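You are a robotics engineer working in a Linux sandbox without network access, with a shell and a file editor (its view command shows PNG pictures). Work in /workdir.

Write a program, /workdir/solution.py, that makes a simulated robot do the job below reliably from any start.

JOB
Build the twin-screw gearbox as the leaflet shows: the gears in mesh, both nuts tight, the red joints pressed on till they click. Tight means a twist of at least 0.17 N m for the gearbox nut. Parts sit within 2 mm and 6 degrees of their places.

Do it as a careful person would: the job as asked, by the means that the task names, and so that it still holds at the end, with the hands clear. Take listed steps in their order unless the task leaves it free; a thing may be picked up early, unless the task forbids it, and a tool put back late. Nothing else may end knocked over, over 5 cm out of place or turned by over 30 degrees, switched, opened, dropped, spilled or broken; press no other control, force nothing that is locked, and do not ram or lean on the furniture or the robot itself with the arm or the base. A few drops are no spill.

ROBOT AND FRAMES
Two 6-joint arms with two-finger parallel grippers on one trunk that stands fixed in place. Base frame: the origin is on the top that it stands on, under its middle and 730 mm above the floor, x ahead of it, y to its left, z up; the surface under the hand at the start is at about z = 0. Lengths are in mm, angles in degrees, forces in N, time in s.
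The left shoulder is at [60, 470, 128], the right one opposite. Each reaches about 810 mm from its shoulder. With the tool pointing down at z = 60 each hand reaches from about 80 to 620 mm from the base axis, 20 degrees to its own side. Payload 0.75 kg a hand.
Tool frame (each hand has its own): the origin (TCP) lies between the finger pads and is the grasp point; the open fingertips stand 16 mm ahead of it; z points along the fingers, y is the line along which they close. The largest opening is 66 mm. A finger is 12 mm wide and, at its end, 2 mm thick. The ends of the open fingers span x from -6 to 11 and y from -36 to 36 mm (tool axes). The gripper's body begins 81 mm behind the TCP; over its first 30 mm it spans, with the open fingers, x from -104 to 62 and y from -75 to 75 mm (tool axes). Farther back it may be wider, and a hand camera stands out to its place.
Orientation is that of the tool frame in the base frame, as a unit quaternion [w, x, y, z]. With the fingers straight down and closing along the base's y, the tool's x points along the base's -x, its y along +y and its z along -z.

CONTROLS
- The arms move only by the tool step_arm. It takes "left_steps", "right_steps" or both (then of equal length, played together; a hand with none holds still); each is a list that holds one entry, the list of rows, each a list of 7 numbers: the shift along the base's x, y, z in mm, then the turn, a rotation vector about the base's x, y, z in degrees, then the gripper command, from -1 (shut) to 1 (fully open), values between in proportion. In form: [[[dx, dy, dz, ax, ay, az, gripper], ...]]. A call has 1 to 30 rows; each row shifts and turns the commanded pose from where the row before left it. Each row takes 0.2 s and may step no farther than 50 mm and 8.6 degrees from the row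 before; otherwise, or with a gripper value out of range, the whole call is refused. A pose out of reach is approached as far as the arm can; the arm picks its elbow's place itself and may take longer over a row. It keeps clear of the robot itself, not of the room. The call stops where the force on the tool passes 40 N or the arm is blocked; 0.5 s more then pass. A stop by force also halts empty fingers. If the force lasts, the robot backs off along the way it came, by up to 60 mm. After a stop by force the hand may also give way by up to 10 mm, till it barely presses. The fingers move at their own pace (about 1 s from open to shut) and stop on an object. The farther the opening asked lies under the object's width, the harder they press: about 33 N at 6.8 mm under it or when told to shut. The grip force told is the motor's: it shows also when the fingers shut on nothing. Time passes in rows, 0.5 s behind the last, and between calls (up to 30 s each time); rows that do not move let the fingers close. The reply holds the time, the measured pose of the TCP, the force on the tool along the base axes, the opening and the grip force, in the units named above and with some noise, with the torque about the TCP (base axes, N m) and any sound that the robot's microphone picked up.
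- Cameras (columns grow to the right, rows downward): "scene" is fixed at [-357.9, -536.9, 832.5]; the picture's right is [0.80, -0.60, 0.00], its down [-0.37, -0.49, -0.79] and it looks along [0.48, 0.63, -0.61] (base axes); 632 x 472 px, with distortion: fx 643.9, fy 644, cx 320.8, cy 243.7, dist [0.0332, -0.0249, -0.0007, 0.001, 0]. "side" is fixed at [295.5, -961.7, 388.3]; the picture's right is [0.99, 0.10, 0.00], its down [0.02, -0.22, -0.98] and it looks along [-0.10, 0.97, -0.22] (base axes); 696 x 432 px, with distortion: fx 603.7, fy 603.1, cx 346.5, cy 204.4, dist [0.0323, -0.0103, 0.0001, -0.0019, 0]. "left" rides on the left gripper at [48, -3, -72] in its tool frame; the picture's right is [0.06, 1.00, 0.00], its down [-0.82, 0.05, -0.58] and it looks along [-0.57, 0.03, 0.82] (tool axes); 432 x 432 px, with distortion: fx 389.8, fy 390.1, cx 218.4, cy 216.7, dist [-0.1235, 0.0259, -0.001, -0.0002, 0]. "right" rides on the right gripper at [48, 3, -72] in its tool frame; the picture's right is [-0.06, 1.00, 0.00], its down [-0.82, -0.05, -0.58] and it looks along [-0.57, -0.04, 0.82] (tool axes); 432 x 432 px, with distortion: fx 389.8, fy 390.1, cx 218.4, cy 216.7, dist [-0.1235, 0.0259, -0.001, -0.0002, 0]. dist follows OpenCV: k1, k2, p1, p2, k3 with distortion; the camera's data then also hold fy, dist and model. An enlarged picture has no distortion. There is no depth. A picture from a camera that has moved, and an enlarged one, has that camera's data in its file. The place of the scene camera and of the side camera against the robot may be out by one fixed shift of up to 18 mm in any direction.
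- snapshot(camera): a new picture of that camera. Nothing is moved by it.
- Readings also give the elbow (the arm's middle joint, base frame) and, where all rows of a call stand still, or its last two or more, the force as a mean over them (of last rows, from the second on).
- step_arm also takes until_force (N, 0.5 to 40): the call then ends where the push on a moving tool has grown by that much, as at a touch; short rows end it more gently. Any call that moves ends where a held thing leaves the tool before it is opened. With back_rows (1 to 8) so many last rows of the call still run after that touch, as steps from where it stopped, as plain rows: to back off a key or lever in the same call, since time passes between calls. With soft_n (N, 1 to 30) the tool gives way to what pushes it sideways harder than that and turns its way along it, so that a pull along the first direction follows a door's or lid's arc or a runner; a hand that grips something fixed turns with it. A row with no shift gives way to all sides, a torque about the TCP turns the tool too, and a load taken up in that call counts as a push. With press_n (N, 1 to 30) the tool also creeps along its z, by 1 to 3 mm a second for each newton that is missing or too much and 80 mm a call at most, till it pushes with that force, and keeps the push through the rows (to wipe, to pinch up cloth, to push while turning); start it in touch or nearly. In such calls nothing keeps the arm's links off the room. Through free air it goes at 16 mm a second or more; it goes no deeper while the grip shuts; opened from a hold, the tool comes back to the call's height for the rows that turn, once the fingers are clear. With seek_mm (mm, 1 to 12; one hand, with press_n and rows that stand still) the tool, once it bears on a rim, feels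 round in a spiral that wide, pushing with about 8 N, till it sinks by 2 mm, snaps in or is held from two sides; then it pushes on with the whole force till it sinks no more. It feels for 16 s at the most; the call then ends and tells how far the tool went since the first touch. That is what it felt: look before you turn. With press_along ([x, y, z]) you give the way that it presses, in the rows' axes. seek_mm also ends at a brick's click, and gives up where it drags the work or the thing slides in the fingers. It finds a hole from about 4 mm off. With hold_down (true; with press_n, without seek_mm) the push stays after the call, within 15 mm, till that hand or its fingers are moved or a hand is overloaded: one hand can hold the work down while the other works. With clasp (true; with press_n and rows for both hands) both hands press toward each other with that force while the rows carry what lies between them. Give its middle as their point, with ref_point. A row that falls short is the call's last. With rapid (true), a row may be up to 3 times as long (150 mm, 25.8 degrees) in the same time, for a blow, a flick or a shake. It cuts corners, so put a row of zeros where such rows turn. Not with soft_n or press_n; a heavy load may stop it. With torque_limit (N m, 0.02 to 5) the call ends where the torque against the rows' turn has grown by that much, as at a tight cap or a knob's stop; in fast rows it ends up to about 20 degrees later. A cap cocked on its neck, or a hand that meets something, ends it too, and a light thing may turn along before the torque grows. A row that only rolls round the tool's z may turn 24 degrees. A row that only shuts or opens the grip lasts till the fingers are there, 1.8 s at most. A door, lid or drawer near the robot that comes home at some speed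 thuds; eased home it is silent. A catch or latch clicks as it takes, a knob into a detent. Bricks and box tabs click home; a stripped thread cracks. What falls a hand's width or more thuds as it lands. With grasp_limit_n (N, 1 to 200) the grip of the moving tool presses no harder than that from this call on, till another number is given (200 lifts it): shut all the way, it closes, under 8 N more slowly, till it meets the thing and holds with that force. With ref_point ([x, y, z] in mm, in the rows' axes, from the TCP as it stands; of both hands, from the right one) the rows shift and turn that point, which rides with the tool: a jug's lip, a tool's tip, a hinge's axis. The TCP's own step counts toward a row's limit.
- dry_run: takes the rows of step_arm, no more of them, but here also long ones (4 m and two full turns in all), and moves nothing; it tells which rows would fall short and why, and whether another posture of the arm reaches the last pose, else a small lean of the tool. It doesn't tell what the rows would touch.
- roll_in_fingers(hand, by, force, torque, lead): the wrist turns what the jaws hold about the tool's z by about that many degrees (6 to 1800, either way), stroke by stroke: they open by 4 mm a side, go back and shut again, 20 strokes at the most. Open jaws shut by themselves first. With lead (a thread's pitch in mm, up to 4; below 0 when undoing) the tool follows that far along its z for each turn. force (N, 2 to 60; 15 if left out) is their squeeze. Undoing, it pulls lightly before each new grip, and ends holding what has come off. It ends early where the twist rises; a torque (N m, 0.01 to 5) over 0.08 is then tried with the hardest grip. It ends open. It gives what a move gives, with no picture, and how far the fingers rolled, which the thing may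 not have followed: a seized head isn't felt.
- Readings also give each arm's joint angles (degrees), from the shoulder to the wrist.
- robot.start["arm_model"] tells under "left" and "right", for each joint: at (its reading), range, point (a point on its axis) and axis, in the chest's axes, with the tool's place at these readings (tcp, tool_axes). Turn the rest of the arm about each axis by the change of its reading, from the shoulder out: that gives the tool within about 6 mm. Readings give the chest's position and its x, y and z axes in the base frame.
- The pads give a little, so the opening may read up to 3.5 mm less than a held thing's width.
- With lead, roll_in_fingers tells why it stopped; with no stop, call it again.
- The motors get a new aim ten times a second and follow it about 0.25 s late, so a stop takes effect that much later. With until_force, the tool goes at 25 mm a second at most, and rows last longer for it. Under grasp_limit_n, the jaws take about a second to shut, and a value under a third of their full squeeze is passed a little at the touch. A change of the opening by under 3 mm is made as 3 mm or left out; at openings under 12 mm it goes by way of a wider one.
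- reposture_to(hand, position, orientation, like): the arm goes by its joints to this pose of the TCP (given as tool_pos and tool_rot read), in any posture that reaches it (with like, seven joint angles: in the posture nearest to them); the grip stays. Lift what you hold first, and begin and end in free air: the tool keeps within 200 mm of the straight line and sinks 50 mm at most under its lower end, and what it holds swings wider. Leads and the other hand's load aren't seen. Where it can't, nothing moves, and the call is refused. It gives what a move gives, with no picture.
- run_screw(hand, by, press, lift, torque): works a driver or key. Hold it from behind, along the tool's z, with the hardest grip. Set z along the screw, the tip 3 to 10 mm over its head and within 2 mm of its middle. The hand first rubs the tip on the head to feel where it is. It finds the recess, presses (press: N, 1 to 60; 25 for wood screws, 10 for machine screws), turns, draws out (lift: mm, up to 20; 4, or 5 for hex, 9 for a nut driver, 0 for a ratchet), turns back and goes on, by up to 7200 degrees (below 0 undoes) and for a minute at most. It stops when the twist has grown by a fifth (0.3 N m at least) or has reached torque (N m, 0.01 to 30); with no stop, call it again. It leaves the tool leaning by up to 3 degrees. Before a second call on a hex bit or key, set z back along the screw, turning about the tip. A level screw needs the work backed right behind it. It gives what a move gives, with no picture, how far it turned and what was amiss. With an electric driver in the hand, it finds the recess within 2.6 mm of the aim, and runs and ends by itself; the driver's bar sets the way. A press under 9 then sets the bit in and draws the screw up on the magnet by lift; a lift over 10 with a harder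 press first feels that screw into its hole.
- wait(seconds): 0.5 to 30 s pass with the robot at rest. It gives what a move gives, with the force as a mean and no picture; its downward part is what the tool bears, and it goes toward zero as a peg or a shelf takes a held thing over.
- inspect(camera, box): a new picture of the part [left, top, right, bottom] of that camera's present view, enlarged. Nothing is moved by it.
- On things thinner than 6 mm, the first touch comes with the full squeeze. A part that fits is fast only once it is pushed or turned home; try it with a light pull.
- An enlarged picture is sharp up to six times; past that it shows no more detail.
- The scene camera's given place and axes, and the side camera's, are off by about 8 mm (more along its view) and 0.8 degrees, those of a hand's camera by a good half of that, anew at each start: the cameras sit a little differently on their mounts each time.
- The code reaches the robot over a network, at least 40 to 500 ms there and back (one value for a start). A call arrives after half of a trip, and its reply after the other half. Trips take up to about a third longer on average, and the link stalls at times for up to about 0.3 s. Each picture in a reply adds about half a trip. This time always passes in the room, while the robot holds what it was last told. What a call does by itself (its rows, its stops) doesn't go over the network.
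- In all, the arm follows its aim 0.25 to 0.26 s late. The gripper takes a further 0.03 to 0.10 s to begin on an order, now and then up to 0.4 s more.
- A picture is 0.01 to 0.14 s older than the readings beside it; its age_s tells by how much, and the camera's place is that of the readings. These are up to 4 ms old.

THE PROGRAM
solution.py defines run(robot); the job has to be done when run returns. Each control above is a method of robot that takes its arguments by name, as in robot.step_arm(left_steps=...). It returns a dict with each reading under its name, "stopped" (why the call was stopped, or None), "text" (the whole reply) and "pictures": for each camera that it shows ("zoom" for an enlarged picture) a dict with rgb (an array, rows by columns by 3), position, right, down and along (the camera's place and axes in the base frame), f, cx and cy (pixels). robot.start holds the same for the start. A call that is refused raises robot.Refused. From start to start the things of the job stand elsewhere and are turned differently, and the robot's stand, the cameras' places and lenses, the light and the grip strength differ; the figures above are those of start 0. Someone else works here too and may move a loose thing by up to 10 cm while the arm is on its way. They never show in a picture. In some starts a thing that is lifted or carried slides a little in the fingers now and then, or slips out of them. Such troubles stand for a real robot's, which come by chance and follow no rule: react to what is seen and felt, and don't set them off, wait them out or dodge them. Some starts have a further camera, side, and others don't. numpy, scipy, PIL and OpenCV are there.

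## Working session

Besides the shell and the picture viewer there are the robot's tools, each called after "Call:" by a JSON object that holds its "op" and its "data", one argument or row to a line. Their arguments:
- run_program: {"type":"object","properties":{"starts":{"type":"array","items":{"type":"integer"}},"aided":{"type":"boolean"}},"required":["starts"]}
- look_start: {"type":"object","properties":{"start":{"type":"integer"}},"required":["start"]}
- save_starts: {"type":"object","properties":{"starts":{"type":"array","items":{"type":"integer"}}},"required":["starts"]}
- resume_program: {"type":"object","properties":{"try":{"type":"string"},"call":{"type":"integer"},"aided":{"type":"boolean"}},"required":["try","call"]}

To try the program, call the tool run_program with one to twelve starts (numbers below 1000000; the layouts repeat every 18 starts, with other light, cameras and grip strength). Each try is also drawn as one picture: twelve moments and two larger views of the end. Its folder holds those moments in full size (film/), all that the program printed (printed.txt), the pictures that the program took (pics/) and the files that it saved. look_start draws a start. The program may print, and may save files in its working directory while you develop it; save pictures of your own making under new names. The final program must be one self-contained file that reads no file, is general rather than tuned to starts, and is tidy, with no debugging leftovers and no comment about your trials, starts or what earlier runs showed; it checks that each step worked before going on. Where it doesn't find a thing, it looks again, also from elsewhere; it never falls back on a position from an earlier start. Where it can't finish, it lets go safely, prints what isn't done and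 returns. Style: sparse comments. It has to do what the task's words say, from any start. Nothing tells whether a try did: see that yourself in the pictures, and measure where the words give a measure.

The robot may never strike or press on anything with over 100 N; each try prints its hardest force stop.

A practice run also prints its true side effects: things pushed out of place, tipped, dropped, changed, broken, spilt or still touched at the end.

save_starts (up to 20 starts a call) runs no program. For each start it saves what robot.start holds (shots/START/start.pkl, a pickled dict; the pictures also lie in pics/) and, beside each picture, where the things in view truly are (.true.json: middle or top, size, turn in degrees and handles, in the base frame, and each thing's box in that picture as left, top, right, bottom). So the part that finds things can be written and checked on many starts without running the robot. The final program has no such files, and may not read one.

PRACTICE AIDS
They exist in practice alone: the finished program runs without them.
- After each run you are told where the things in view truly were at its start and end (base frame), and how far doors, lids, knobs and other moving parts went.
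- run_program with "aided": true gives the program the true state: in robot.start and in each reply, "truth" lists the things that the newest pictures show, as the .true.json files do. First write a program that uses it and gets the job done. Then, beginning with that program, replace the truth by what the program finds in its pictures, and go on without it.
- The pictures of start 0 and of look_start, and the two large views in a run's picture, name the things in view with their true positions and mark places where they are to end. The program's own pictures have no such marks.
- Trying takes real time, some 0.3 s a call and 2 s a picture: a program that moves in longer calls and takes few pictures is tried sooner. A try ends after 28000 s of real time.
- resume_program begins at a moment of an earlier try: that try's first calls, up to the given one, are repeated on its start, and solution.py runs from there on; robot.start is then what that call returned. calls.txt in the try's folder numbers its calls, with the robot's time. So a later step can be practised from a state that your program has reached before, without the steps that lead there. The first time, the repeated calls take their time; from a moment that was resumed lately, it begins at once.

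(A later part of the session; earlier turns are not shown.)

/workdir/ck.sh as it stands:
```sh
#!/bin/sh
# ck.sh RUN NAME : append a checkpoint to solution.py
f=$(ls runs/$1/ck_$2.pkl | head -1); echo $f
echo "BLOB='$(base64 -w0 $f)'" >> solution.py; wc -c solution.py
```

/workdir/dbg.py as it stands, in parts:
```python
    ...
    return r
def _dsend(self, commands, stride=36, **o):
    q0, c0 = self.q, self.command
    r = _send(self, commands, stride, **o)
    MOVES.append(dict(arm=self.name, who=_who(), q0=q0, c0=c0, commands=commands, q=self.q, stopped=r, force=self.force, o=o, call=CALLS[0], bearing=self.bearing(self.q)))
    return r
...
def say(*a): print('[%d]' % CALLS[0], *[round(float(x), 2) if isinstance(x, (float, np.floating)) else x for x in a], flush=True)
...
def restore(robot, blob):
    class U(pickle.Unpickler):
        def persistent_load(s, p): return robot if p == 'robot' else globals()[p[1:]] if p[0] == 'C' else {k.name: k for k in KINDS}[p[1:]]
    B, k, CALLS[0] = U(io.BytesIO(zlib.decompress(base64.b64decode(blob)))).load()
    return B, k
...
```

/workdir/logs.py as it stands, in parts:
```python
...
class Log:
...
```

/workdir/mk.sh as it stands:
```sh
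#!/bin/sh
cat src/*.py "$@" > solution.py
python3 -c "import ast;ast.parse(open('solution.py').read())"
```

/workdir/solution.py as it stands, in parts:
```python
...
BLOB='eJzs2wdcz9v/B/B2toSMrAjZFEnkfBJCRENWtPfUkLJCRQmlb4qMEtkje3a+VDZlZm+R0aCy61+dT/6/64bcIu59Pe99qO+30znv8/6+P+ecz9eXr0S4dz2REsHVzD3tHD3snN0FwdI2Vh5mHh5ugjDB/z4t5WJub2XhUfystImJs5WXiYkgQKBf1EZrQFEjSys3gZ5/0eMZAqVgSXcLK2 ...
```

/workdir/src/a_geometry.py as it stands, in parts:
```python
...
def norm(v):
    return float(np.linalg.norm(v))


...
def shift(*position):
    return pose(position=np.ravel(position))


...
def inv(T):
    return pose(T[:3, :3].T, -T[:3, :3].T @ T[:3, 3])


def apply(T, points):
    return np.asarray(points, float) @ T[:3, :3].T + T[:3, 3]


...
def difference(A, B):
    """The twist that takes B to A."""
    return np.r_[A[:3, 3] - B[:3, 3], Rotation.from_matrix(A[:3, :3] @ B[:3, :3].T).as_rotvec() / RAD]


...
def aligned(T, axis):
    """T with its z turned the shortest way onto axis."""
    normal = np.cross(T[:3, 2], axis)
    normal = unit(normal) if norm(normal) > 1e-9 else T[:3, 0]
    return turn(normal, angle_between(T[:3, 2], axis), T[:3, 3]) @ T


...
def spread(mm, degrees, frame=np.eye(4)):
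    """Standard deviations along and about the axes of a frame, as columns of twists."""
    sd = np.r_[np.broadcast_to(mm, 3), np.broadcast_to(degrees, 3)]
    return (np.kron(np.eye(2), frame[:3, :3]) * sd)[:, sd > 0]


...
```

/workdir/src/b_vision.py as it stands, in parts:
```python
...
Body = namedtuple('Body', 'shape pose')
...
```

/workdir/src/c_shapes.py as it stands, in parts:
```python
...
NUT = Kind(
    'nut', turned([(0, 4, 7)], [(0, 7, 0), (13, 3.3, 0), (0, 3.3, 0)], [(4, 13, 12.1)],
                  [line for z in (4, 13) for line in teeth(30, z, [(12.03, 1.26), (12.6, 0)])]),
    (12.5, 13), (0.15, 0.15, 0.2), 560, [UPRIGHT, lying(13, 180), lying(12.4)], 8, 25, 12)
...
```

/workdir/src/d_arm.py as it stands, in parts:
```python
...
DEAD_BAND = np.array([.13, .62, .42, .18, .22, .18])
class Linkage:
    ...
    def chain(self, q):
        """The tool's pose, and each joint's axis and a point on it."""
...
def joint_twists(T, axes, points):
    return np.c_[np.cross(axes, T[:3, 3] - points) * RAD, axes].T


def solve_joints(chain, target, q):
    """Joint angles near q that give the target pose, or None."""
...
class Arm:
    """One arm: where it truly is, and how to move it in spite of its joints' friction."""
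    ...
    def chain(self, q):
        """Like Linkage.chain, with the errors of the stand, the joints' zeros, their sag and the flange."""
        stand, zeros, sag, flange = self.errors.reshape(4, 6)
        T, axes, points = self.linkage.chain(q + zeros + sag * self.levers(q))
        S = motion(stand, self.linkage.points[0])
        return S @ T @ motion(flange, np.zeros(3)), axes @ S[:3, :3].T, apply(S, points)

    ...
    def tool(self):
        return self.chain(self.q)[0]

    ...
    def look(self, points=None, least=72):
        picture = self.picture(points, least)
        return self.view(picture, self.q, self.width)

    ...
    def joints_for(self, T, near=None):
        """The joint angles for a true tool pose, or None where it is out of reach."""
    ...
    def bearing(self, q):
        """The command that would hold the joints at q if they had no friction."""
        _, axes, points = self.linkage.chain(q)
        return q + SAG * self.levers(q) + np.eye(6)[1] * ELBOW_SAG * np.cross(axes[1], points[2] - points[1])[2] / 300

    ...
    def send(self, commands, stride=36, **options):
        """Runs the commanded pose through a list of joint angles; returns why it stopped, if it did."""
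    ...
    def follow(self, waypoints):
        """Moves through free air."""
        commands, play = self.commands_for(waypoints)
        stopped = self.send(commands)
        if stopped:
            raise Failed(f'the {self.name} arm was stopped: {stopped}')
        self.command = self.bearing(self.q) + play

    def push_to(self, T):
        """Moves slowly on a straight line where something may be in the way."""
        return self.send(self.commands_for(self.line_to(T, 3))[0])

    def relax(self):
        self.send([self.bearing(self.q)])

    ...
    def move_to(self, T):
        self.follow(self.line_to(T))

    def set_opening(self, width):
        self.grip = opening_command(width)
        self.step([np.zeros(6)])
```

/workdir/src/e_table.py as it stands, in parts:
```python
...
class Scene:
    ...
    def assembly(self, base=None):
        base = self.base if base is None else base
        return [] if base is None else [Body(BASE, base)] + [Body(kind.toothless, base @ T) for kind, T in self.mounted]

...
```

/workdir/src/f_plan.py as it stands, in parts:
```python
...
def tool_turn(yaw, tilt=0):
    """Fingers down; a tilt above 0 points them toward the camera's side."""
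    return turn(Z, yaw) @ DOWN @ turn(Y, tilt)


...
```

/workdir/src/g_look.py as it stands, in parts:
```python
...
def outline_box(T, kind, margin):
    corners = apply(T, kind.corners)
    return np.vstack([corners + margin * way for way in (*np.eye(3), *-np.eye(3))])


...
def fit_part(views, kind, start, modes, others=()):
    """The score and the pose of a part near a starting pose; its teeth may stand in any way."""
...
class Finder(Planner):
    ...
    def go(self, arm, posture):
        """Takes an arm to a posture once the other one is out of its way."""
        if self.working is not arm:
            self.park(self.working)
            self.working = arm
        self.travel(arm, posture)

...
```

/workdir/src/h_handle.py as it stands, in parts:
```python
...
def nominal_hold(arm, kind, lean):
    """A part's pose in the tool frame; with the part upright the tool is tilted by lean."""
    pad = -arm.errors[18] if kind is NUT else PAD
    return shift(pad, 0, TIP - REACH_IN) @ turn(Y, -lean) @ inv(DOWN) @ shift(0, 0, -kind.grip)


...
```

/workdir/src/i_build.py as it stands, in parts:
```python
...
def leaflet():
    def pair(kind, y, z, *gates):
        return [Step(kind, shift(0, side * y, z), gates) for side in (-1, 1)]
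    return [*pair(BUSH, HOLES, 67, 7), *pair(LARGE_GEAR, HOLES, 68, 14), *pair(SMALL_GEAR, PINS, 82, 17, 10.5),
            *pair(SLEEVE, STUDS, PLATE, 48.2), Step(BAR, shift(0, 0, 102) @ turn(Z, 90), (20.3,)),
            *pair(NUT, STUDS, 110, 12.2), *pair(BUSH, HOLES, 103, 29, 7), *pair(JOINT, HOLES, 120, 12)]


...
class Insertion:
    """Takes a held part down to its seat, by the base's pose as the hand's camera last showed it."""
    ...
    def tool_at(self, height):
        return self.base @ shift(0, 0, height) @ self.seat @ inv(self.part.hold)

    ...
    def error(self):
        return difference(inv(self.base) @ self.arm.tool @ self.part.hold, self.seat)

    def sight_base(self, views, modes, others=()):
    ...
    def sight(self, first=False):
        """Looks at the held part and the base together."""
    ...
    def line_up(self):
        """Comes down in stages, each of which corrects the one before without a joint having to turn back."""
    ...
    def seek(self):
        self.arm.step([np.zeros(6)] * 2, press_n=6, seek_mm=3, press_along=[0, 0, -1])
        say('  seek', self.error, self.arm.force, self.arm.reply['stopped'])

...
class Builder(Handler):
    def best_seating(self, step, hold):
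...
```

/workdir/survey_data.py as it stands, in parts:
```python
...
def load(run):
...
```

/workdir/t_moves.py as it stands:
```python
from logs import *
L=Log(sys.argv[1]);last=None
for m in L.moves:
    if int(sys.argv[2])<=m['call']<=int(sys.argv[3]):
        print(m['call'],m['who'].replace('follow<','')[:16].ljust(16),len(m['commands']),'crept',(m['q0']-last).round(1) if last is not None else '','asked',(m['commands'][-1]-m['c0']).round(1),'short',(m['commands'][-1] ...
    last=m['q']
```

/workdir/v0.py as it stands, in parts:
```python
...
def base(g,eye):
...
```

```bash
cd /workdir && cat > exp5.py <<'EOF'
def experiment(robot):
    B,k0=restore(robot,BLOB);step=leaflet()[k0];arm=B.left
    best=B.best_seating(step,arm.load.hold);I=Insertion(B,step,best[2]);I.gates=(12.2,)
    B.go(arm,arm.joints_for(I.tool_at(I.clear+16),best[1]));I.sight(True);I.line_up()
    arm.push_to(I.tool_at(7));say('push',I.error,arm.force)
    if I.error[2]>9.5: I.seek()
    arm.push_to(I.tool_at(4));say('push',I.error,arm.force)
    axis=I.base@I.seat
    def seen():
        place=I.base@shift(0,0,3)@I.seat
        v=arm.look(outline_box(place,NUT,22));I.sight_base([v],spread(.7,.15),[Body(NUT.shape,place)])
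        best=max((fit_part([v],NUT,I.base@shift(0,0,h)@I.seat,spread((.5,.5,2),(2,2,.5)),B.scene.assembly(I.base)) for h in (1,5)),key=lambda f:f[0])
        say('NUT',best[0],difference(inv(I.base)@best[1],I.seat))
    h=6;hold=nominal_hold(arm,NUT,0)
    def off(): return apply(inv(axis)@arm.tool@hold,(0,0,8))-(0,0,8+h)
    def tz(): return np.array(arm.reply['left_ft_torque'])@arm.tool[:3,2]
    for stroke in range(12):
        if stroke:
            q=arm.q.copy();q[5]=155;arm.follow([q])
            for _ in range(2):
                T=aligned(arm.tool,-axis[:3,2]);T=shift(apply(axis,(0,0,8+h))-apply(T@hold,(0,0,8)))@T
                if norm(off())<.8: break
                arm.move_to(T)
            arm.set_opening(0);say('regrip',arm.width,off(),arm.force,tz())
        q0=arm.q[5];r=None
        while arm.q[5]>-140 and not r:
            d=min(100 if h>1.2 else 30,arm.q[5]+155)
            T,ax,pt=arm.linkage.chain(arm.command)
            c=arm.command+np.linalg.solve(joint_twists(T,ax,pt),[0,0,-d/360,0,0,0]);c[5]-=d
            cs=list(np.linspace(arm.command,c,int(d/(6.9 if h>1.2 else 2))+2)[1:]);q1=arm.q[5]
            r=arm.send(cs,torque_limit=0.2);h-=(q1-arm.q[5])/360
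            say(' turn',arm.q[5],c[5]-arm.q[5],'h',h,off(),arm.force,tz(),arm.width)
        if r:
            for _ in range(12):
                c=arm.command.copy();c[5]-=1.5;arm.send([c]);say('  more',arm.q[5],c[5]-arm.q[5],tz(),arm.width)
                if abs(tz())>.36: break
            arm.relax();say('relaxed',arm.q[5],tz())
        arm.set_opening(36)
        if r or stroke%3==2: seen()
        if r: break
    arm.move_to(shift(0,0,40)@arm.tool)
EOF
./mk.sh exp5.py dbg.py && ./ck.sh 015_start0 09_351
```

```text
runs/015_start0/ck_09_351.pkl
154341 solution.py
```

Call:
{"op": "resume_program", "data": {
  "try": "015_start0",
  "call": 351
}}

```text
start 0: the program ran to its end; ended at 976 s after 99 calls; force stops 0; side effects: none; picture: runs/017_start0/film.png
truly, at the start (base frame, mm): bronze bush middle [151.0, 178.0, 8.0], turned -98.0 degrees; bronze bush middle [178.0, 369.0, 8.0], turned -99.0 degrees; bronze bush middle [403.0, -59.0, 8.0], turned 109.0 degrees; bronze bush middle [341.0, 140.0, 8.0], turned 62.0 degrees; large gear middle [7.0, 318.0, 32.0], turned 69.0 degrees; small gear middle [224.0, 231.0, 6.0], turned 165.0 degrees; spacer sleeve middle [70.0, 117.0, 14.0], turned -158.0 degrees; large gear middle [396.0, 375.0, 32.0], turned -164.0 degrees; small gear middle [174.0, 299.0, 6.0], turned -115.0 degrees; spacer sleeve middle [367.0, 233.0, 14.0], turned -91.0 degrees; bearing bar middle [434.0, 206.0, 17.0], turned -99.0 degrees; gearbox nut middle [191.0, 6.0, 7.0], turned -36.0 degrees; drive joint middle [211.0, 142.0, 8.0], turned -110.0 degrees; gearbox nut middle [381.0, 62.0, 7.0], turned -121.0 degrees; drive joint middle [151.0, -124.0, 8.0], turned -24.0 degrees; pump nut middle [270.0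, -295.0, 96.0], turned -90.0 degrees
truly, at the end (base frame, mm): bronze bush middle [403.0, -59.0, 8.0], turned 109.0 degrees; bronze bush middle [341.0, 140.0, 8.0], turned 62.0 degrees; large gear middle [290.0, 153.0, 100.0], turned 64.0 degrees; small gear middle [290.0, 99.0, 88.0], turned 64.0 degrees; spacer sleeve middle [290.0, 194.0, 88.0], turned 111.0 degrees; large gear middle [290.0, 68.0, 100.0], turned -122.0 degrees; small gear middle [290.0, 120.0, 88.0], turned 156.0 degrees; spacer sleeve middle [290.0, 26.0, 88.0], turned 42.0 degrees; bearing bar middle [290.0, 111.0, 106.0], turned -90.0 degrees; gearbox nut middle [191.0, 6.0, 7.0], turned -36.0 degrees; drive joint middle [211.0, 142.0, 8.0], turned -110.0 degrees; gearbox nut middle [290.0, 26.0, 116.0], turned -92.0 degrees; drive joint middle [151.0, -124.0, 8.0], turned -24.0 degrees; pump nut middle [270.0, -205.0, 96.0], turned -90.0 degrees; pump nut middle [270.0, -295.0, 96.0], turned -90.0 degrees; clamp bar middle [270.0, -250.0, 86.0], turned -90.0 degrees
42 h 2.67 [-0.86  0.91  0.38] [-3.3  5.8  3.3] -0.02 23.0
[403] regrip 23.4 [ 1.02  0.45 -3.65] [  5.6 -10.4   0. ] -0.01
[404]  turn 56.26 -0.55 h 2.39 [-0.81 -1.66 -3.3 ] [ 3.5 -7.8 -4.6] -0.04 23.4
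[405]  turn -43.75 -0.54 h 2.12 [-2.49  0.19 -3.04] [  5.7 -11.5  -1.5] -0.06 23.4
[406]  turn -143.65 -0.63 h 1.84 [-0.48  1.81 -2.92] [ 5.3 -9.  -0.3] -0.03 23.4
[412] regrip 23.0 [ 0.31  0.63 -1.21] [ 3.2 -7.9  0.1] -0.01
[413]  turn 54.91 -0.56 h 1.56 [-0.6  -1.2  -1.14] [ 4.6 -9.   0.9] -0.06 23.0
[414]  turn -45.18 -0.46 h 1.29 [-2.3   0.23 -0.93] [  6.3 -13.8  -0.2] -0.08 23.0
[415]  turn -145.44 -0.2 h 1.01 [-0.65  1.25 -1.04] [-1.8  0.  -2.4] -0.04 23.0
[417]   base 0.63 222 [-0.18  0.01 -0.03 -0.08 -0.02 -0.08]
[417] NUT 0.82 [-0.06 -0.47  1.13  0.45 -0.43  3.59]
[422] regrip 23.0 [-0.51  0.15 -0.6 ] [-4.4  8.9  0.6] 0.01
[423]  turn 125.83 -0.48 h 0.92 [-0.34 -0.03 -0.67] [ 1.6 -1.9  2.9] -0.04 23.0
[424]  turn 95.74 -0.4 h 0.84 [-0.45 -0.29 -0.64] [-2.   4.8  0.3] -0.03 23.0
[425]  turn 66.15 -0.8 h 0.76 [-0.5  -0.34 -0.81] [ 1.2 -3.3  4.2] -0.02 23.0
[426]  turn 36.02 -0.68 h 0.68 [-0.83 -0.36 -0.9 ] [ 1.3 -3.   3.6] -0.06 23.0
[427]  turn 6.12 -0.77 h 0.59 [-1.02 -0.42 -0.72] [ 1.4 -3.8  4.3] -0.01 23.0
[428]  turn -24.22 -0.43 h 0.51 [-1.21 -0.25 -0.69] [-0.7  2.9  0.2] -0.03 23.0
[429]  turn -54.17 -0.48 h 0.42 [-1.14  0.08 -0.73] [ 0.9 -1.8  0.9] -0.03 23.0
[430]  turn -84.43 -0.21 h 0.34 [-1.32  0.42 -0.72] [-1.4  3.4  0.5] -0.05 23.0
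[431]  turn -114.19 -0.46 h 0.26 [-1.18  0.5  -0.8 ] [-1.1  2.3 -0.8] -0.03 23.0
[432]  turn -144.53 -0.11 h 0.17 [-0.93  0.47 -0.85] [-0.9 -0.1  0.9] -0.01 23.0
[438] regrip 23.4 [-0.06  0.25  1.88] [ 2.2 -4.3 -0.9] 0.02
[439]  turn 125.21 -0.4 h 0.09 [-0.08 -0.28  1.89] [ 1.2 -3.8 -4.2] -0.06 23.4
[440]  turn 95.11 -0.29 h 0.01 [-0.3  -0.74  2.06] [ 3.7 -6.2 -1.8] -0.07 23.4
[441]  turn 66.06 -1.25 h -0.07 [-0.66 -0.9   2.94] [ 2.9 -7.1 -2.5] -0.15 23.0
[442]  turn 36.16 -1.34 h -0.16 [-0.89  0.72  4.01] [-1.7  2.8 -4.5] -0.1 23.0
[443]    ! step_arm stopped in row 10 (left hand): the torque grew by the amount asked; the commanded pose is now the measured one {}
[443]  turn 20.94 -16.12 h -0.2 [-0.43  0.96  4.46] [-3.1  7.3  0.6] 0.07 23.0
[444]   more 20.97 -1.53 -0.14 23.0
[445]   more 20.51 -2.57 -0.34 23.0
[446]   more 19.37 -2.93 -0.36 23.0
[447] relaxed 19.19 0.02
[449]   base 0.78 201 [ 0.77  0.2  -0.14  0.03 -0.04  0.07]
[449] NUT 0.87 [-0.36 -0.61 -0.17  0.61  0.15  3.91]
calls 450 clock 975.6 cpu 2
```

```bash
cd /workdir && cut -c1-150 runs/017_start0/printed.txt | head -60
```

```text
[354]   hold [ 0.07 -0.03 -0.05  0.02  0.06  0.08]
[354]   base 0.66 826 [ 0.57  0.76 -0.01 -0.35  0.14 -0.09]
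[356]   hold [-0.01  0.01  0.01  0.01  0.   -0.03]
[356]   base 0.66 342 [ 0.04  0.06  0.13 -0.06  0.    0.  ]
[357]   line [ 0.07  0.02  6.5  -0.21 -0.22  0.02]
[358]   line [ 1.08 -0.47  2.09 -0.2  -0.07  0.06]
[359]   line [ 0.31 -0.73  9.49 -0.19  0.09 -0.01]
[360]   line [ 1.19  1.47  1.56  0.28 -0.25  0.04]
[361]   line [-0.94 -0.04 -1.87  0.38  0.01  0.14]
[362]   line [-0.55 -0.52  7.57 -0.09  0.33 -0.08]
[363]   line [ 0.95  0.71  3.63  0.05 -0.01 -0.05]
[364]   line [ 0.56  0.37  1.45 -0.04 -0.07  0.06]
[365] push [-0.3  -0.17  6.12  0.03 -0.45  0.2 ] [-1.2  2.   2.8]
[366] push [-0.29 -0.17  6.12  0.03 -0.46  0.04] [ 1.7 -2.  10.4]
[367]  turn 44.34 -0.59 h 5.72 [-0.61  2.09 -4.08] [-4.4  8.8  7.3] -0.06 23.0
[368]  turn -55.89 -0.35 h 5.44 [ 1.12 -0.46 -4.51] [-6.4 12.7  5. ] -0.04 23.0
[369]  turn -155.01 -0.34 h 5.17 [-1.4  -1.82 -4.84] [-3.5  4.9  4.5] -0.03 23.0
[375] regrip 23.4 [-0.69 -0.    1.  ] [-0.1 -0.7 -1.8] -0.01
[376]  turn 54.94 0.07 h 4.89 [-0.75 -0.29  1.34] [-1.3  3.  -5.5] -0.04 23.4
[377]  turn -45.04 0.05 h 4.61 [-0.8  -0.12  1.44] [ 1.2 -2.6 -1.1] -0.05 23.0
[378]  turn -144.91 -0.08 h 4.34 [-0.75 -0.03  1.63] [ 4.3 -8.7 -0.4] -0.06 23.4
[384] regrip 23.0 [ 1.34  0.39 -0.9 ] [ 1.  -1.3  5. ] -0.0
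[385]  turn 55.31 -0.19 h 4.06 [-0.4  -2.25 -1.1 ] [ 3.3 -2.7  2.8] -0.06 23.0
[386]  turn -44.68 -0.2 h 3.78 [-2.62  0.23 -1.22] [  5.7 -11.    6. ] -0.03 23.0
[387]  turn -144.46 -0.41 h 3.5 [-0.2   1.95 -1.2 ] [ 1.5 -1.9  3.2] -0.02 23.0
[389]   base 0.62 242 [-0.   -0.44 -0.2   0.12 -0.14 -0.06]
[389] NUT 0.85 [-0.08 -0.37  3.71  0.24 -0.45  2.78]
[394] regrip 23.0 [0.14 0.48 0.47] [ 1.9 -3.   5.2] -0.0
[395]  turn 55.07 -0.58 h 3.23 [-0.52 -0.93  0.74] [-0.5 -0.7  4. ] -0.03 23.0
[396]  turn -44.99 -0.52 h 2.95 [-1.87  0.23  0.44] [-2.3  2.7  1.4] 0.01 23.0
[397]  turn -145.09 -0.42 h 2.67 [-0.86  0.91  0.38] [-3.3  5.8  3.3] -0.02 23.0
[403] regrip 23.4 [ 1.02  0.45 -3.65] [  5.6 -10.4   0. ] -0.01
[404]  turn 56.26 -0.55 h 2.39 [-0.81 -1.66 -3.3 ] [ 3.5 -7.8 -4.6] -0.04 23.4
[405]  turn -43.75 -0.54 h 2.12 [-2.49  0.19 -3.04] [  5.7 -11.5  -1.5] -0.06 23.4
[406]  turn -143.65 -0.63 h 1.84 [-0.48  1.81 -2.92] [ 5.3 -9.  -0.3] -0.03 23.4
[412] regrip 23.0 [ 0.31  0.63 -1.21] [ 3.2 -7.9  0.1] -0.01
[413]  turn 54.91 -0.56 h 1.56 [-0.6  -1.2  -1.14] [ 4.6 -9.   0.9] -0.06 23.0
[414]  turn -45.18 -0.46 h 1.29 [-2.3   0.23 -0.93] [  6.3 -13.8  -0.2] -0.08 23.0
[415]  turn -145.44 -0.2 h 1.01 [-0.65  1.25 -1.04] [-1.8  0.  -2.4] -0.04 23.0
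[417]   base 0.63 222 [-0.18  0.01 -0.03 -0.08 -0.02 -0.08]
[417] NUT 0.82 [-0.06 -0.47  1.13  0.45 -0.43  3.59]
[422] regrip 23.0 [-0.51  0.15 -0.6 ] [-4.4  8.9  0.6] 0.01
[423]  turn 125.83 -0.48 h 0.92 [-0.34 -0.03 -0.67] [ 1.6 -1.9  2.9] -0.04 23.0
[424]  turn 95.74 -0.4 h 0.84 [-0.45 -0.29 -0.64] [-2.   4.8  0.3] -0.03 23.0
[425]  turn 66.15 -0.8 h 0.76 [-0.5  -0.34 -0.81] [ 1.2 -3.3  4.2] -0.02 23.0
[426]  turn 36.02 -0.68 h 0.68 [-0.83 -0.36 -0.9 ] [ 1.3 -3.   3.6] -0.06 23.0
[427]  turn 6.12 -0.77 h 0.59 [-1.02 -0.42 -0.72] [ 1.4 -3.8  4.3] -0.01 23.0
[428]  turn -24.22 -0.43 h 0.51 [-1.21 -0.25 -0.69] [-0.7  2.9  0.2] -0.03 23.0
[429]  turn -54.17 -0.48 h 0.42 [-1.14  0.08 -0.73] [ 0.9 -1.8  0.9] -0.03 23.0
[430]  turn -84.43 -0.21 h 0.34 [-1.32  0.42 -0.72] [-1.4  3.4  0.5] -0.05 23.0
[431]  turn -114.19 -0.46 h 0.26 [-1.18  0.5  -0.8 ] [-1.1  2.3 -0.8] -0.03 23.0
[432]  turn -144.53 -0.11 h 0.17 [-0.93  0.47 -0.85] [-0.9 -0.1  0.9] -0.01 23.0
[438] regrip 23.4 [-0.06  0.25  1.88] [ 2.2 -4.3 -0.9] 0.02
[439]  turn 125.21 -0.4 h 0.09 [-0.08 -0.28  1.89] [ 1.2 -3.8 -4.2] -0.06 23.4
[440]  turn 95.11 -0.29 h 0.01 [-0.3  -0.74  2.06] [ 3.7 -6.2 -1.8] -0.07 23.4
[441]  turn 66.06 -1.25 h -0.07 [-0.66 -0.9   2.94] [ 2.9 -7.1 -2.5] -0.15 23.0
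[442]  turn 36.16 -1.34 h -0.16 [-0.89  0.72  4.01] [-1.7  2.8 -4.5] -0.1 23.0
[443]    ! step_arm stopped in row 10 (left hand): the torque grew by the amount asked; the commanded pose is now the measured one {}
[443]  turn 20.94 -16.12 h -0.2 [-0.43  0.96  4.46] [-3.1  7.3  0.6] 0.07 23.0
[444]   more 20.97 -1.53 -0.14 23.0
```

```bash
cd /workdir && cat > t_play2.py <<'EOF'
from logs import *
L=Log(sys.argv[1]);prev=None
for m in L.moves:
    if int(sys.argv[2])<=m['call']<=int(sys.argv[3]) and m['arm']=='left':
        if prev is None or 'travel' in m['who']: c=m['commands'][-1].copy();ref=m['q'].copy();b0=m['bearing']-m['q']
        else: c=c+m['commands'][-1]-m['c0']
        js=[0,1,2,3,4]
        print(m['call'],m['who'].replace('follow<','')[:14].ljust(14),len(m['commands']),' | '.join('c%6.2f q%6.2f p%5.2f'%((c-ref-b0)[j],(m['q']-ref)[j],(c-m['bearing'])[j]) for j in js))
        prev=m
EOF
python3 t_play2.py 015_start0 466 481;python3 t_play2.py 015_start1 58 72
```

```text
466 travel<go      4 c  0.35 q  0.00 p 0.35 | c -0.66 q  0.00 p-0.66 | c  0.91 q  0.00 p 0.91 | c -0.37 q  0.00 p-0.37 | c -0.74 q  0.00 p-0.74
469 move_to<line_u 2 c  0.92 q  0.25 p 0.67 | c  0.90 q  0.43 p 0.48 | c  2.74 q  1.74 p 0.99 | c -0.51 q -0.08 p-0.43 | c -2.89 q -2.02 p-0.87
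471 move_to<line_u 1 c  0.96 q  0.44 p 0.52 | c  0.81 q  0.41 p 0.41 | c  3.19 q  2.36 p 0.83 | c -0.57 q -0.31 p-0.25 | c -3.47 q -2.91 p-0.57
472 move_to<line_u 1 c  0.54 q  0.46 p 0.08 | c  0.82 q  0.41 p 0.41 | c  3.41 q  2.77 p 0.63 | c -0.03 q -0.19 p 0.16 | c -3.63 q -3.12 p-0.51
473 move_to<line_u 2 c  0.37 q  0.25 p 0.12 | c -0.61 q -0.01 p-0.60 | c  1.47 q  1.68 p-0.22 | c  0.02 q  0.06 p-0.05 | c -2.04 q -2.13 p 0.09
474 move_to<line_u 1 c  0.40 q  0.14 p 0.27 | c  0.97 q  0.42 p 0.55 | c  2.83 q  2.18 p 0.64 | c -0.55 q -0.19 p-0.36 | c -2.96 q -2.44 p-0.52
475 move_to<line_u 1 c  0.82 q  0.35 p 0.46 | c  0.96 q  0.59 p 0.38 | c  3.22 q  2.23 p 0.99 | c -0.14 q -0.09 p-0.05 | c -3.58 q -2.78 p-0.80
476 move_to<line_u 2 c  0.49 q  0.28 p 0.21 | c -0.64 q -0.03 p-0.61 | c  1.82 q  1.87 p-0.05 | c -0.55 q -0.15 p-0.40 | c -2.33 q -2.26 p-0.07
477 move_to<line_u 1 c  0.50 q  0.20 p 0.29 | c  0.96 q  0.35 p 0.61 | c  2.99 q  2.25 p 0.73 | c -0.54 q -0.20 p-0.34 | c -3.12 q -2.55 p-0.56
478 move_to<line_u 1 c  0.84 q  0.42 p 0.42 | c  1.02 q  0.54 p 0.49 | c  3.31 q  2.33 p 0.97 | c -0.12 q -0.10 p-0.02 | c -3.62 q -2.94 p-0.69
479 push_to<lower  3 c  0.45 q  0.29 p 0.16 | c  1.11 q  0.59 p 0.53 | c  4.43 q  3.60 p 0.82 | c -0.17 q  0.09 p-0.26 | c -4.83 q -4.30 p-0.53
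480 push_to<lower  8 c  0.57 q  0.27 p 0.30 | c  2.02 q  1.45 p 0.59 | c  7.46 q  6.55 p 0.89 | c -0.40 q -0.07 p-0.33 | c -8.77 q -8.32 p-0.45
481 push_to<lower  2 c  0.61 q  0.29 p 0.31 | c  2.31 q  1.57 p 0.75 | c  7.84 q  6.86 p 0.97 | c -0.48 q -0.07 p-0.41 | c -9.45 q -8.74 p-0.71
58 travel<go      6 c -0.02 q  0.00 p-0.02 | c  0.29 q  0.00 p 0.29 | c  1.25 q  0.00 p 1.25 | c  0.11 q  0.00 p 0.11 | c -0.93 q  0.00 p-0.93
61 move_to<line_u 1 c  0.03 q -0.05 p 0.07 | c  0.47 q  0.09 p 0.38 | c  3.13 q  1.85 p 1.27 | c  0.05 q  0.10 p-0.06 | c -2.97 q -1.93 p-1.04
63 move_to<line_u 1 c  0.15 q -0.02 p 0.17 | c  0.74 q  0.19 p 0.54 | c  3.37 q  2.52 p 0.84 | c -0.52 q -0.33 p-0.18 | c -3.42 q -2.99 p-0.43
64 move_to<line_u 1 c  0.51 q  0.47 p 0.04 | c  1.03 q  0.81 p 0.23 | c  2.38 q  1.73 p 0.65 | c  0.08 q -0.38 p 0.46 | c -2.78 q -2.35 p-0.43
65 move_to<line_u 1 c -0.14 q -0.11 p-0.03 | c -0.82 q -0.04 p-0.78 | c  2.33 q  1.97 p 0.35 | c  0.37 q  0.13 p 0.24 | c -2.22 q -2.15 p-0.07
66 move_to<line_u 1 c  0.31 q  0.09 p 0.22 | c  0.82 q  0.36 p 0.46 | c  3.29 q  2.46 p 0.82 | c -0.22 q -0.20 p-0.02 | c -2.89 q -2.38 p-0.51
67 move_to<line_u 1 c  0.30 q  0.12 p 0.18 | c  0.95 q  0.35 p 0.60 | c  2.36 q  2.49 p-0.14 | c  0.24 q -0.09 p 0.33 | c -3.30 q -3.08 p-0.22
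68 move_to<line_u 2 c -0.01 q  0.10 p-0.11 | c -0.45 q  0.06 p-0.52 | c  1.54 q  1.81 p-0.27 | c  0.24 q  0.09 p 0.15 | c -1.57 q -1.73 p 0.17
69 move_to<line_u 1 c -0.03 q  0.08 p-0.11 | c  1.08 q  0.32 p 0.77 | c  2.66 q  1.95 p 0.71 | c -0.31 q -0.17 p-0.14 | c -2.65 q -1.94 p-0.71
70 move_to<line_u 2 c -0.03 q  0.06 p-0.09 | c  1.25 q  0.44 p 0.82 | c  3.09 q  2.24 p 0.85 | c  0.13 q -0.11 p 0.24 | c -3.50 q -2.80 p-0.70
71 push_to<lower  3 c -0.01 q  0.09 p-0.10 | c  1.63 q  0.67 p 0.96 | c  3.90 q  3.31 p 0.58 | c  0.14 q -0.12 p 0.27 | c -4.48 q -4.11 p-0.37
72 push_to<lower  2 c -0.01 q  0.09 p-0.10 | c  1.84 q  0.78 p 1.07 | c  4.34 q  3.43 p 0.90 | c  0.14 q -0.13 p 0.27 | c -5.14 q -4.34 p-0.80
```

```bash
cd /workdir && cat > exp6.py <<'EOF'
def experiment(robot):
    arm=Arm(robot,'left');rng=np.random.default_rng(0)
    def slow(T,n,lead=0):
        q=solve_joints(arm.chain,T,arm.q);slowq(q,n,lead)
    def slowq(q,n,lead=0,dead=0.04):
        at=arm.q;play=(arm.command-arm.bearing(at)).clip(-DEAD_BAND,DEAD_BAND)
        up=np.where(abs(q-at)>dead,np.sign(q-at)*DEAD_BAND,play)
        c1=arm.bearing(at)+up;c2=arm.bearing(q)+up
        cs=list(np.linspace(arm.command,c1,lead+1)[1:])+list(np.linspace(c1 if lead else arm.command,c2,n+1)[1:])
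        arm.send(cs);arm.command=arm.bearing(arm.q)+up
    def wrist(T,n):
        A,ax,pt=arm.chain(arm.q);J=joint_twists(A,ax,pt)[:2][:,[3,4]]
        q=arm.q.copy();q[[3,4]]+=np.linalg.solve(J,difference(T,A)[:2]);slowq(q,n,2)
    def dither(T):
        q=solve_joints(arm.chain,T,arm.q);c=arm.command+q-arm.q if dither.on else arm.bearing(q)
        arm.send([c+DEAD_BAND*a for a in (1.5,-1.3,1.1,-.9,.7,-.5,.3,0)]);dither.on=True
    R={}
    for rep in range(5):
        P=shift(rng.uniform(240,340),rng.uniform(20,250),rng.choice([30,110]))@tool_turn(rng.uniform(-100,40))
        for name in ('fast','slow','wrist','dither'):
            arm.follow([arm.joints_for(shift(rng.uniform(-60,60),rng.uniform(-60,60),70)@P)]);arm.follow([arm.joints_for(shift(0,0,16)@P)])
            E=[];dither.on=False
            for k,h in enumerate((8,4,1.5,1.5)):
                T=shift(0,0,h)@P
                if name=='fast': arm.move_to(T)
                elif name=='dither': dither(T)
                elif name=='wrist' and k>1: wrist(T,4)
                else: slow(T,8,3)
                E.append(difference(arm.tool,T)[:3])
            R.setdefault(name,[]).append(E)
    for n,E in R.items():
        E=np.array(E);print(n,'lateral rms',np.sqrt((E[...,:2]**2).sum(2).mean(0)),'z rms',np.sqrt((E[...,2]**2).mean(0)))
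    arm.move_to(shift(0,0,100)@arm.tool)
EOF
sed -i 's/rng.uniform(240,340),rng.uniform(20,250),rng.choice(\[30,110\])/rng.uniform(240,340),rng.uniform(20,250),150/' exp6.py
./mk.sh exp6.py dbg.py
```

```text
(no output)
```

Call:
{"op": "run_program", "data": {
  "starts": [0,1,10]
}}

```text
start 0: the program ran to its end; ended at 326 s after 121 calls; force stops 0; side effects: none; picture: runs/018_start0/film.png
truly, at the start (base frame, mm): bronze bush middle [151.0, 178.0, 8.0], turned -98.0 degrees; bronze bush middle [178.0, 369.0, 8.0], turned -99.0 degrees; bronze bush middle [403.0, -59.0, 8.0], turned 109.0 degrees; bronze bush middle [341.0, 140.0, 8.0], turned 62.0 degrees; large gear middle [7.0, 318.0, 32.0], turned 69.0 degrees; small gear middle [224.0, 231.0, 6.0], turned 165.0 degrees; spacer sleeve middle [70.0, 117.0, 14.0], turned -158.0 degrees; large gear middle [396.0, 375.0, 32.0], turned -164.0 degrees; small gear middle [174.0, 299.0, 6.0], turned -115.0 degrees; spacer sleeve middle [367.0, 233.0, 14.0], turned -91.0 degrees; bearing bar middle [434.0, 206.0, 17.0], turned -99.0 degrees; gearbox nut middle [191.0, 6.0, 7.0], turned -36.0 degrees; drive joint middle [211.0, 142.0, 8.0], turned -110.0 degrees; gearbox nut middle [381.0, 62.0, 7.0], turned -121.0 degrees; drive joint middle [151.0, -124.0, 8.0], turned -24.0 degrees; pump nut middle [270.0, -295.0, 96.0], turned -90.0 degrees
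truly, at the end (base frame, mm): bronze bush middle [151.0, 178.0, 8.0], turned -98.0 degrees; bronze bush middle [178.0, 369.0, 8.0], turned -99.0 degrees; bronze bush middle [403.0, -59.0, 8.0], turned 109.0 degrees; bronze bush middle [341.0, 140.0, 8.0], turned 62.0 degrees; large gear middle [7.0, 318.0, 32.0], turned 69.0 degrees; small gear middle [224.0, 231.0, 6.0], turned 165.0 degrees; spacer sleeve middle [70.0, 117.0, 14.0], turned -158.0 degrees; large gear middle [396.0, 375.0, 32.0], turned -164.0 degrees; small gear middle [174.0, 299.0, 6.0], turned -115.0 degrees; spacer sleeve middle [367.0, 233.0, 14.0], turned -91.0 degrees; bearing bar middle [434.0, 206.0, 17.0], turned -99.0 degrees; gearbox nut middle [191.0, 6.0, 7.0], turned -36.0 degrees; drive joint middle [211.0, 142.0, 8.0], turned -110.0 degrees; gearbox nut middle [381.0, 62.0, 7.0], turned -121.0 degrees; drive joint middle [151.0, -124.0, 8.0], turned -24.0 degrees; gear holder middle [290.0, 335.0, 10.0], turned -90.0 degrees
fast lateral rms [1.07 1.12 1.03 1.01] z rms [1.   0.8  0.73 0.94]
slow lateral rms [1.42 0.55 1.24 1.55] z rms [1.97 1.47 1.69 1.64]
wrist lateral rms [1.32 1.1  1.85 0.64] z rms [1.18 1.53 2.11 2.12]
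dither lateral rms [1.57 0.96 0.43 0.86] z rms [1.58 1.15 1.3  0.88]
calls 121 clock 325.8 cpu 2

start 1: the program ran to its end; ended at 8 s after 3 calls; force stops 1, the hardest at 40 N; side effects: none; picture: runs/018_start1/film.png
truly, at the start (base frame, mm): bronze bush middle [265.0, -80.0, 8.0], turned 167.0 degrees; bronze bush middle [249.0, -139.0, 8.0], turned 26.0 degrees; bronze bush middle [23.0, 254.0, 8.0], turned -171.0 degrees; bronze bush middle [221.0, -2.0, 8.0], turned -154.0 degrees; large gear middle [341.0, 453.0, 32.0], turned -178.0 degrees; small gear middle [371.0, 37.0, 6.0], turned -50.0 degrees; spacer sleeve middle [435.0, 454.0, 14.0], turned 56.0 degrees; large gear middle [395.0, 312.0, 32.0], turned 149.0 degrees; small gear middle [193.0, 456.0, 6.0], turned -70.0 degrees; spacer sleeve middle [360.0, 185.0, 14.0], turned -112.0 degrees; bearing bar middle [424.0, 156.0, 17.0], turned -84.0 degrees; gearbox nut middle [200.0, 218.0, 7.0], turned 161.0 degrees; drive joint middle [433.0, -41.0, 8.0], turned -109.0 degrees; gearbox nut middle [380.0, -33.0, 7.0], turned -172.0 degrees; drive joint middle [176.0, -6.0, 8.0], turned 141.0 degrees; pump nut middle [270.0, -205.0, 96.0], turned -90.0 degrees
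truly, at the end (base frame, mm): bronze bush middle [265.0, -80.0, 8.0], turned 167.0 degrees; bronze bush middle [249.0, -139.0, 8.0], turned 26.0 degrees; bronze bush middle [23.0, 254.0, 8.0], turned -171.0 degrees; bronze bush middle [221.0, -2.0, 8.0], turned -154.0 degrees; large gear middle [341.0, 453.0, 32.0], turned -178.0 degrees; small gear middle [371.0, 37.0, 6.0], turned -50.0 degrees; spacer sleeve middle [435.0, 454.0, 14.0], turned 56.0 degrees; large gear middle [395.0, 312.0, 32.0], turned 149.0 degrees; small gear middle [193.0, 456.0, 6.0], turned -70.0 degrees; spacer sleeve middle [360.0, 185.0, 14.0], turned -112.0 degrees; bearing bar middle [424.0, 156.0, 17.0], turned -84.0 degrees; gearbox nut middle [200.0, 218.0, 7.0], turned 161.0 degrees; drive joint middle [433.0, -41.0, 8.0], turned -109.0 degrees; gearbox nut middle [380.0, -33.0, 7.0], turned -172.0 degrees; drive joint middle [176.0, -6.0, 8.0], turned 141.0 degrees; pump nut middle [270.0, -205.0, 96.0], turned -90.0 degrees
[3]    ! step_arm stopped in row 5 (left hand): the force on the tool passed its limit at 40 N (the readings are from after the stop) (hand on the other arm); the commanded pose is now the measured one {}
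Traceback (most recent call last):
  File "solution.py", line 1686, in run
    try: _main(robot)
         ~~~~~^^^^^^^
  File "solution.py", line 1614, in experiment
    if name=='fast': arm.move_to(T)
                     ~~~~~~~~~~~^^^
  File "solution.py", line 709, in move_to
    self.follow(self.line_to(T))
    ~~~~~~~~~~~^^^^^^^^^^^^^^^^^
  File "solution.py", line 687, in follow
    raise Failed(f'the {self.name} arm was stopped: {stopped}')
<run_path>.Failed: the left arm was stopped: stopped in row 5 (left hand): the force on the tool passed its limit at 40 N (the readings are from after the stop) (hand on the other arm); the commanded pose is now the measured one
calls 3 clock 7.9 cpu 1

start 10: the program ran to its end; ended at 299 s after 121 calls; force stops 0; side effects: none; picture: runs/018_start10/film.png
truly, at the start (base frame, mm): bronze bush middle [420.0, -54.0, 8.0], turned 131.0 degrees; bronze bush middle [88.0, 174.0, 8.0], turned 174.0 degrees; bronze bush middle [242.0, -77.0, 8.0], turned 153.0 degrees; bronze bush middle [390.0, 188.0, 8.0], turned -51.0 degrees; large gear middle [313.0, 413.0, 32.0], turned 49.0 degrees; small gear middle [473.0, 335.0, 6.0], turned 13.0 degrees; spacer sleeve middle [444.0, 222.0, 14.0], turned -40.0 degrees; large gear middle [321.0, 191.0, 27.0], turned -156.0 degrees; small gear middle [429.0, 285.0, 6.0], turned 165.0 degrees; spacer sleeve middle [498.0, 231.0, 14.0], turned -22.0 degrees; bearing bar middle [462.0, 92.0, 17.0], turned -102.0 degrees; gearbox nut middle [177.0, 107.0, 7.0], turned -11.0 degrees; drive joint middle [415.0, -150.0, 8.0], turned 111.0 degrees; gearbox nut middle [147.0, -8.0, 7.0], turned -142.0 degrees; drive joint middle [236.0, 145.0, 8.0], turned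 36.0 degrees; pump nut middle [320.0, -255.0, 96.0], turned -90.0 degrees
truly, at the end (base frame, mm): bronze bush middle [420.0, -54.0, 8.0], turned 131.0 degrees; bronze bush middle [88.0, 174.0, 8.0], turned 174.0 degrees; bronze bush middle [242.0, -77.0, 8.0], turned 153.0 degrees; bronze bush middle [390.0, 188.0, 8.0], turned -51.0 degrees; large gear middle [313.0, 413.0, 32.0], turned 49.0 degrees; small gear middle [473.0, 335.0, 6.0], turned 13.0 degrees; spacer sleeve middle [444.0, 222.0, 14.0], turned -40.0 degrees; large gear middle [321.0, 191.0, 27.0], turned -156.0 degrees; small gear middle [429.0, 285.0, 6.0], turned 165.0 degrees; spacer sleeve middle [498.0, 231.0, 14.0], turned -22.0 degrees; bearing bar middle [462.0, 92.0, 17.0], turned -102.0 degrees; gearbox nut middle [177.0, 107.0, 7.0], turned -11.0 degrees; drive joint middle [415.0, -150.0, 8.0], turned 111.0 degrees; gearbox nut middle [147.0, -8.0, 7.0], turned -142.0 degrees; drive joint middle [236.0, 145.0, 8.0], turned 36.0 degrees; pump nut middle [320.0, -255.0, 96.0], turned -90.0 degrees
fast lateral rms [1.06 0.79 0.77 0.9 ] z rms [1.35 1.6  1.2  0.92]
slow lateral rms [4.61 2.78 2.18 1.37] z rms [1.22 1.05 1.63 0.85]
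wrist lateral rms [1.34 2.48 1.75 1.13] z rms [1.93 0.99 2.41 1.67]
dither lateral rms [2.65 1.27 0.83 1.18] z rms [2.21 1.38 0.62 0.88]
calls 121 clock 299.4 cpu 2
```

```bash
cd /workdir && python3 - <<'EOF'
import pickle
d=pickle.load(open('basecases.pkl','rb')) if 0 else None
EOF
grep -h "" t_base.py | head -20; python3 - <<'EOF'
import json,glob,pickle,numpy as np
for s in range(18):
    st=pickle.load(open(f'/workdir/shots/{s}/start.pkl','rb'))
    print(s,st['left_tool_pos'],st['right_tool_pos'],st['left_joint angles'],st['right_joint angles'])
EOF
python3 t_moves.py 015_start1 81 86; python3 logs.py 015_start1 78 89 4
```

```text
from dev import *
cases=pickle.load(open('basecases.pkl','rb'))
def make(p,arg):
    g=type('G',(),p);rings, rods = [], []
    blocks = [box_corners((-g.W, -g.L, PLATE - 6), (g.W, g.L, PLATE)), box_corners((-g.fw, -g.fl, 0), (g.fw, g.fl, g.fz))]
    for s in (-1, 1):
        rings += [(0, s * HOLES, PLATE+g.hz, g.hr, 0), (0, s * PINS, g.cz, g.cr, 0), (0, s * PINS, g.pz, g.pt, 0),
                  (0, s * STUDS, g.sz, g.st, 0), (0, s * STUDS, PLATE+g.hz, g.sr, 0)]
        rods += [(0, s * PINS, PLATE, g.cz, g.cr), (0, s * PINS, g.cz, g.pz-.7, g.pr), (0, s * STUDS, PLATE, g.sz-.7, g.sr)]
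        blocks.append(box_corners((-22, s * 78, 8), (22, s * 95, PLATE - 6)))
    return [Body(Shape(rectangle(g.W, g.L, PLATE, 4) + rectangle(g.fw, g.fl, g.fz, 4), rings, rods, [(0, 0, 20, PLATE - 6, 16)], blocks),np.eye(4))]
p0=dict(W=26,L=98,fw=40,fl=108,fz=8,hr=6.5,hz=0.001,cz=82,cr=5.5,pz=99,pt=2.3,pr=3,sz=122.5,st=2.3,sr=2.9)
cases=cases[:35]+cases[36:]
p=refine(make,p0,{k:1 for k in p0},cases,sig=(1.4,1,1,.7,.7,.7))
0 [295.4, 426.6, 355.4] [300.7, -470.1, 324.9] [10.4, -17.2, 0.0, 83.1, 0.1, 114.9, 10.3] [0.1, -19.1, 0.0, 90.9, -0.1, 108.9, 0.0]
1 [408.7, 398.2, 266.1] [284.1, -49.5, 264.4] [11.6, 0.3, 0.0, 82.4, 0.0, 98.1, 11.6] [61.9, 29.1, 0.0, 40.9, 0.1, 111.0, 61.6]
2 [327.0, 260.9, 266.3] [286.6, -33.1, 264.2] [38.1, -3.0, 0.0, 86.2, -0.1, 97.5, 37.9] [62.6, 35.9, 0.0, 28.8, 0.1, 116.2, 62.3]
3 [312.3, 165.5, 265.1] [338.8, -99.8, 264.0] [50.4, 8.3, 0.0, 72.3, 0.0, 100.2, 50.2] [53.0, 24.9, 0.0, 47.9, 0.0, 108.2, 52.7]
4 [341.3, 240.4, 265.2] [279.0, -75.6, 290.2] [39.2, 1.8, 0.0, 80.7, 0.1, 98.5, 39.1] [60.9, 23.8, 0.0, 44.4, 0.0, 112.7, 60.7]
5 [361.0, 305.4, 265.6] [300.5, -469.4, 325.3] [28.7, -2.1, 0.0, 85.4, -0.1, 97.7, 28.5] [0.0, -19.1, 0.0, 90.8, 0.1, 109.0, 0.1]
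6 [308.0, 173.3, 265.1] [284.2, -51.6, 264.1] [50.1, 6.6, 0.0, 74.7, 0.0, 99.6, 49.9] [61.8, 28.4, 0.0, 42.1, 0.1, 110.4, 61.5]
7 [288.6, 303.0, 333.8] [300.6, -469.9, 324.7] [36.1, -10.7, 0.0, 81.3, 0.0, 110.1, 36.0] [0.1, -19.1, 0.0, 90.9, -0.1, 108.9, -0.2]
8 [313.5, 277.1, 265.8] [300.5, -469.7, 325.3] [37.3, -6.9, 0.0, 90.7, 0.0, 97.1, 37.2] [0.1, -19.1, 0.0, 90.8, -0.1, 109.0, -0.2]
9 [290.3, 402.6, 350.7] [300.5, -470.2, 324.7] [16.3, -17.4, 0.0, 84.2, 0.1, 114.0, 16.3] [0.0, -19.1, 0.0, 91.0, -0.2, 108.9, -0.2]
10 [282.2, 213.5, 302.6] [282.3, -62.5, 264.6] [49.0, -1.6, 0.0, 77.6, 0.1, 104.8, 49.0] [61.4, 25.1, 0.0, 47.4, 0.1, 108.5, 61.1]
11 [259.5, 361.5, 370.4] [300.9, -470.2, 325.2] [28.4, -18.1, 0.0, 80.6, 0.1, 118.2, 28.4] [0.0, -19.1, 0.0, 90.9, -0.1, 108.9, -0.2]
12 [363.6, 327.2, 292.8] [285.3, -42.8, 264.0] [25.2, -2.7, 0.0, 80.8, -0.1, 102.8, 25.1] [62.2, 31.5, 0.0, 36.7, 0.0, 112.8, 61.8]
13 [318.3, 405.8, 308.5] [300.7, -469.8, 324.5] [13.9, -15.3, 0.0, 90.8, 0.1, 105.2, 13.8] [0.1, -19.1, 0.0, 90.9, 0.0, 108.9, -0.2]
14 [318.3, 315.1, 332.1] [300.7, -470.3, 324.9] [31.0, -7.4, 0.0, 78.2, -0.1, 110.0, 30.9] [0.0, -19.1, 0.0, 90.9, -0.2, 108.9, 0.1]
15 [365.1, 444.5, 291.3] [301.0, -470.6, 325.1] [4.8, -8.6, 0.0, 87.5, -0.1, 101.8, 4.8] [-0.1, -19.1, 0.0, 90.8, -0.1, 108.9, -0.2]
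16 [287.7, 392.9, 327.0] [300.7, -470.2, 324.7] [18.8, -19.0, 0.0, 90.4, -0.1, 109.4, 18.7] [0.0, -19.1, 0.0, 90.9, -0.1, 108.9, -0.2]
17 [279.1, 217.5, 302.1] [287.9, -28.7, 266.3] [49.1, -2.7, 0.0, 79.0, 0.0, 104.4, 48.9] [62.7, 38.5, 0.0, 23.7, 0.1, 118.4, 62.5]
81 travel<go        2 crept [ 0.   0.1 -0.1 -0.1  0.  -0. ] asked [ -5.3  19.8 -22.1  -0.6   2.1  40.9] short [ 0.2 -1.5  0.2 -0.1 -0.6 -0.1] 
83 move_to<pick     2 crept [ 0.  -0.1  0.2 -0.1 -0.1 -0. ] asked [ 0.5 -2.4  2.9  0.4 -1.7 -0.6] short [ 0.  -3.2  2.7  0.  -1.6 -0.3] 
84 move_to<pick     2 crept [0. 0. 0. 0. 0. 0.] asked [-0.4 -1.5  6.1 -0.5 -4.4 -0.1] short [-0.1 -1.7 -1.6 -0.   0.6 -0. ] 
85 move_to<pick     1 crept [0. 0. 0. 0. 0. 0.] asked [ 0.3  1.6 -0.9  0.5 -0.5  0.5] short [ 0.1 -1.4  1.5  0.  -1.3  0.3] 
```

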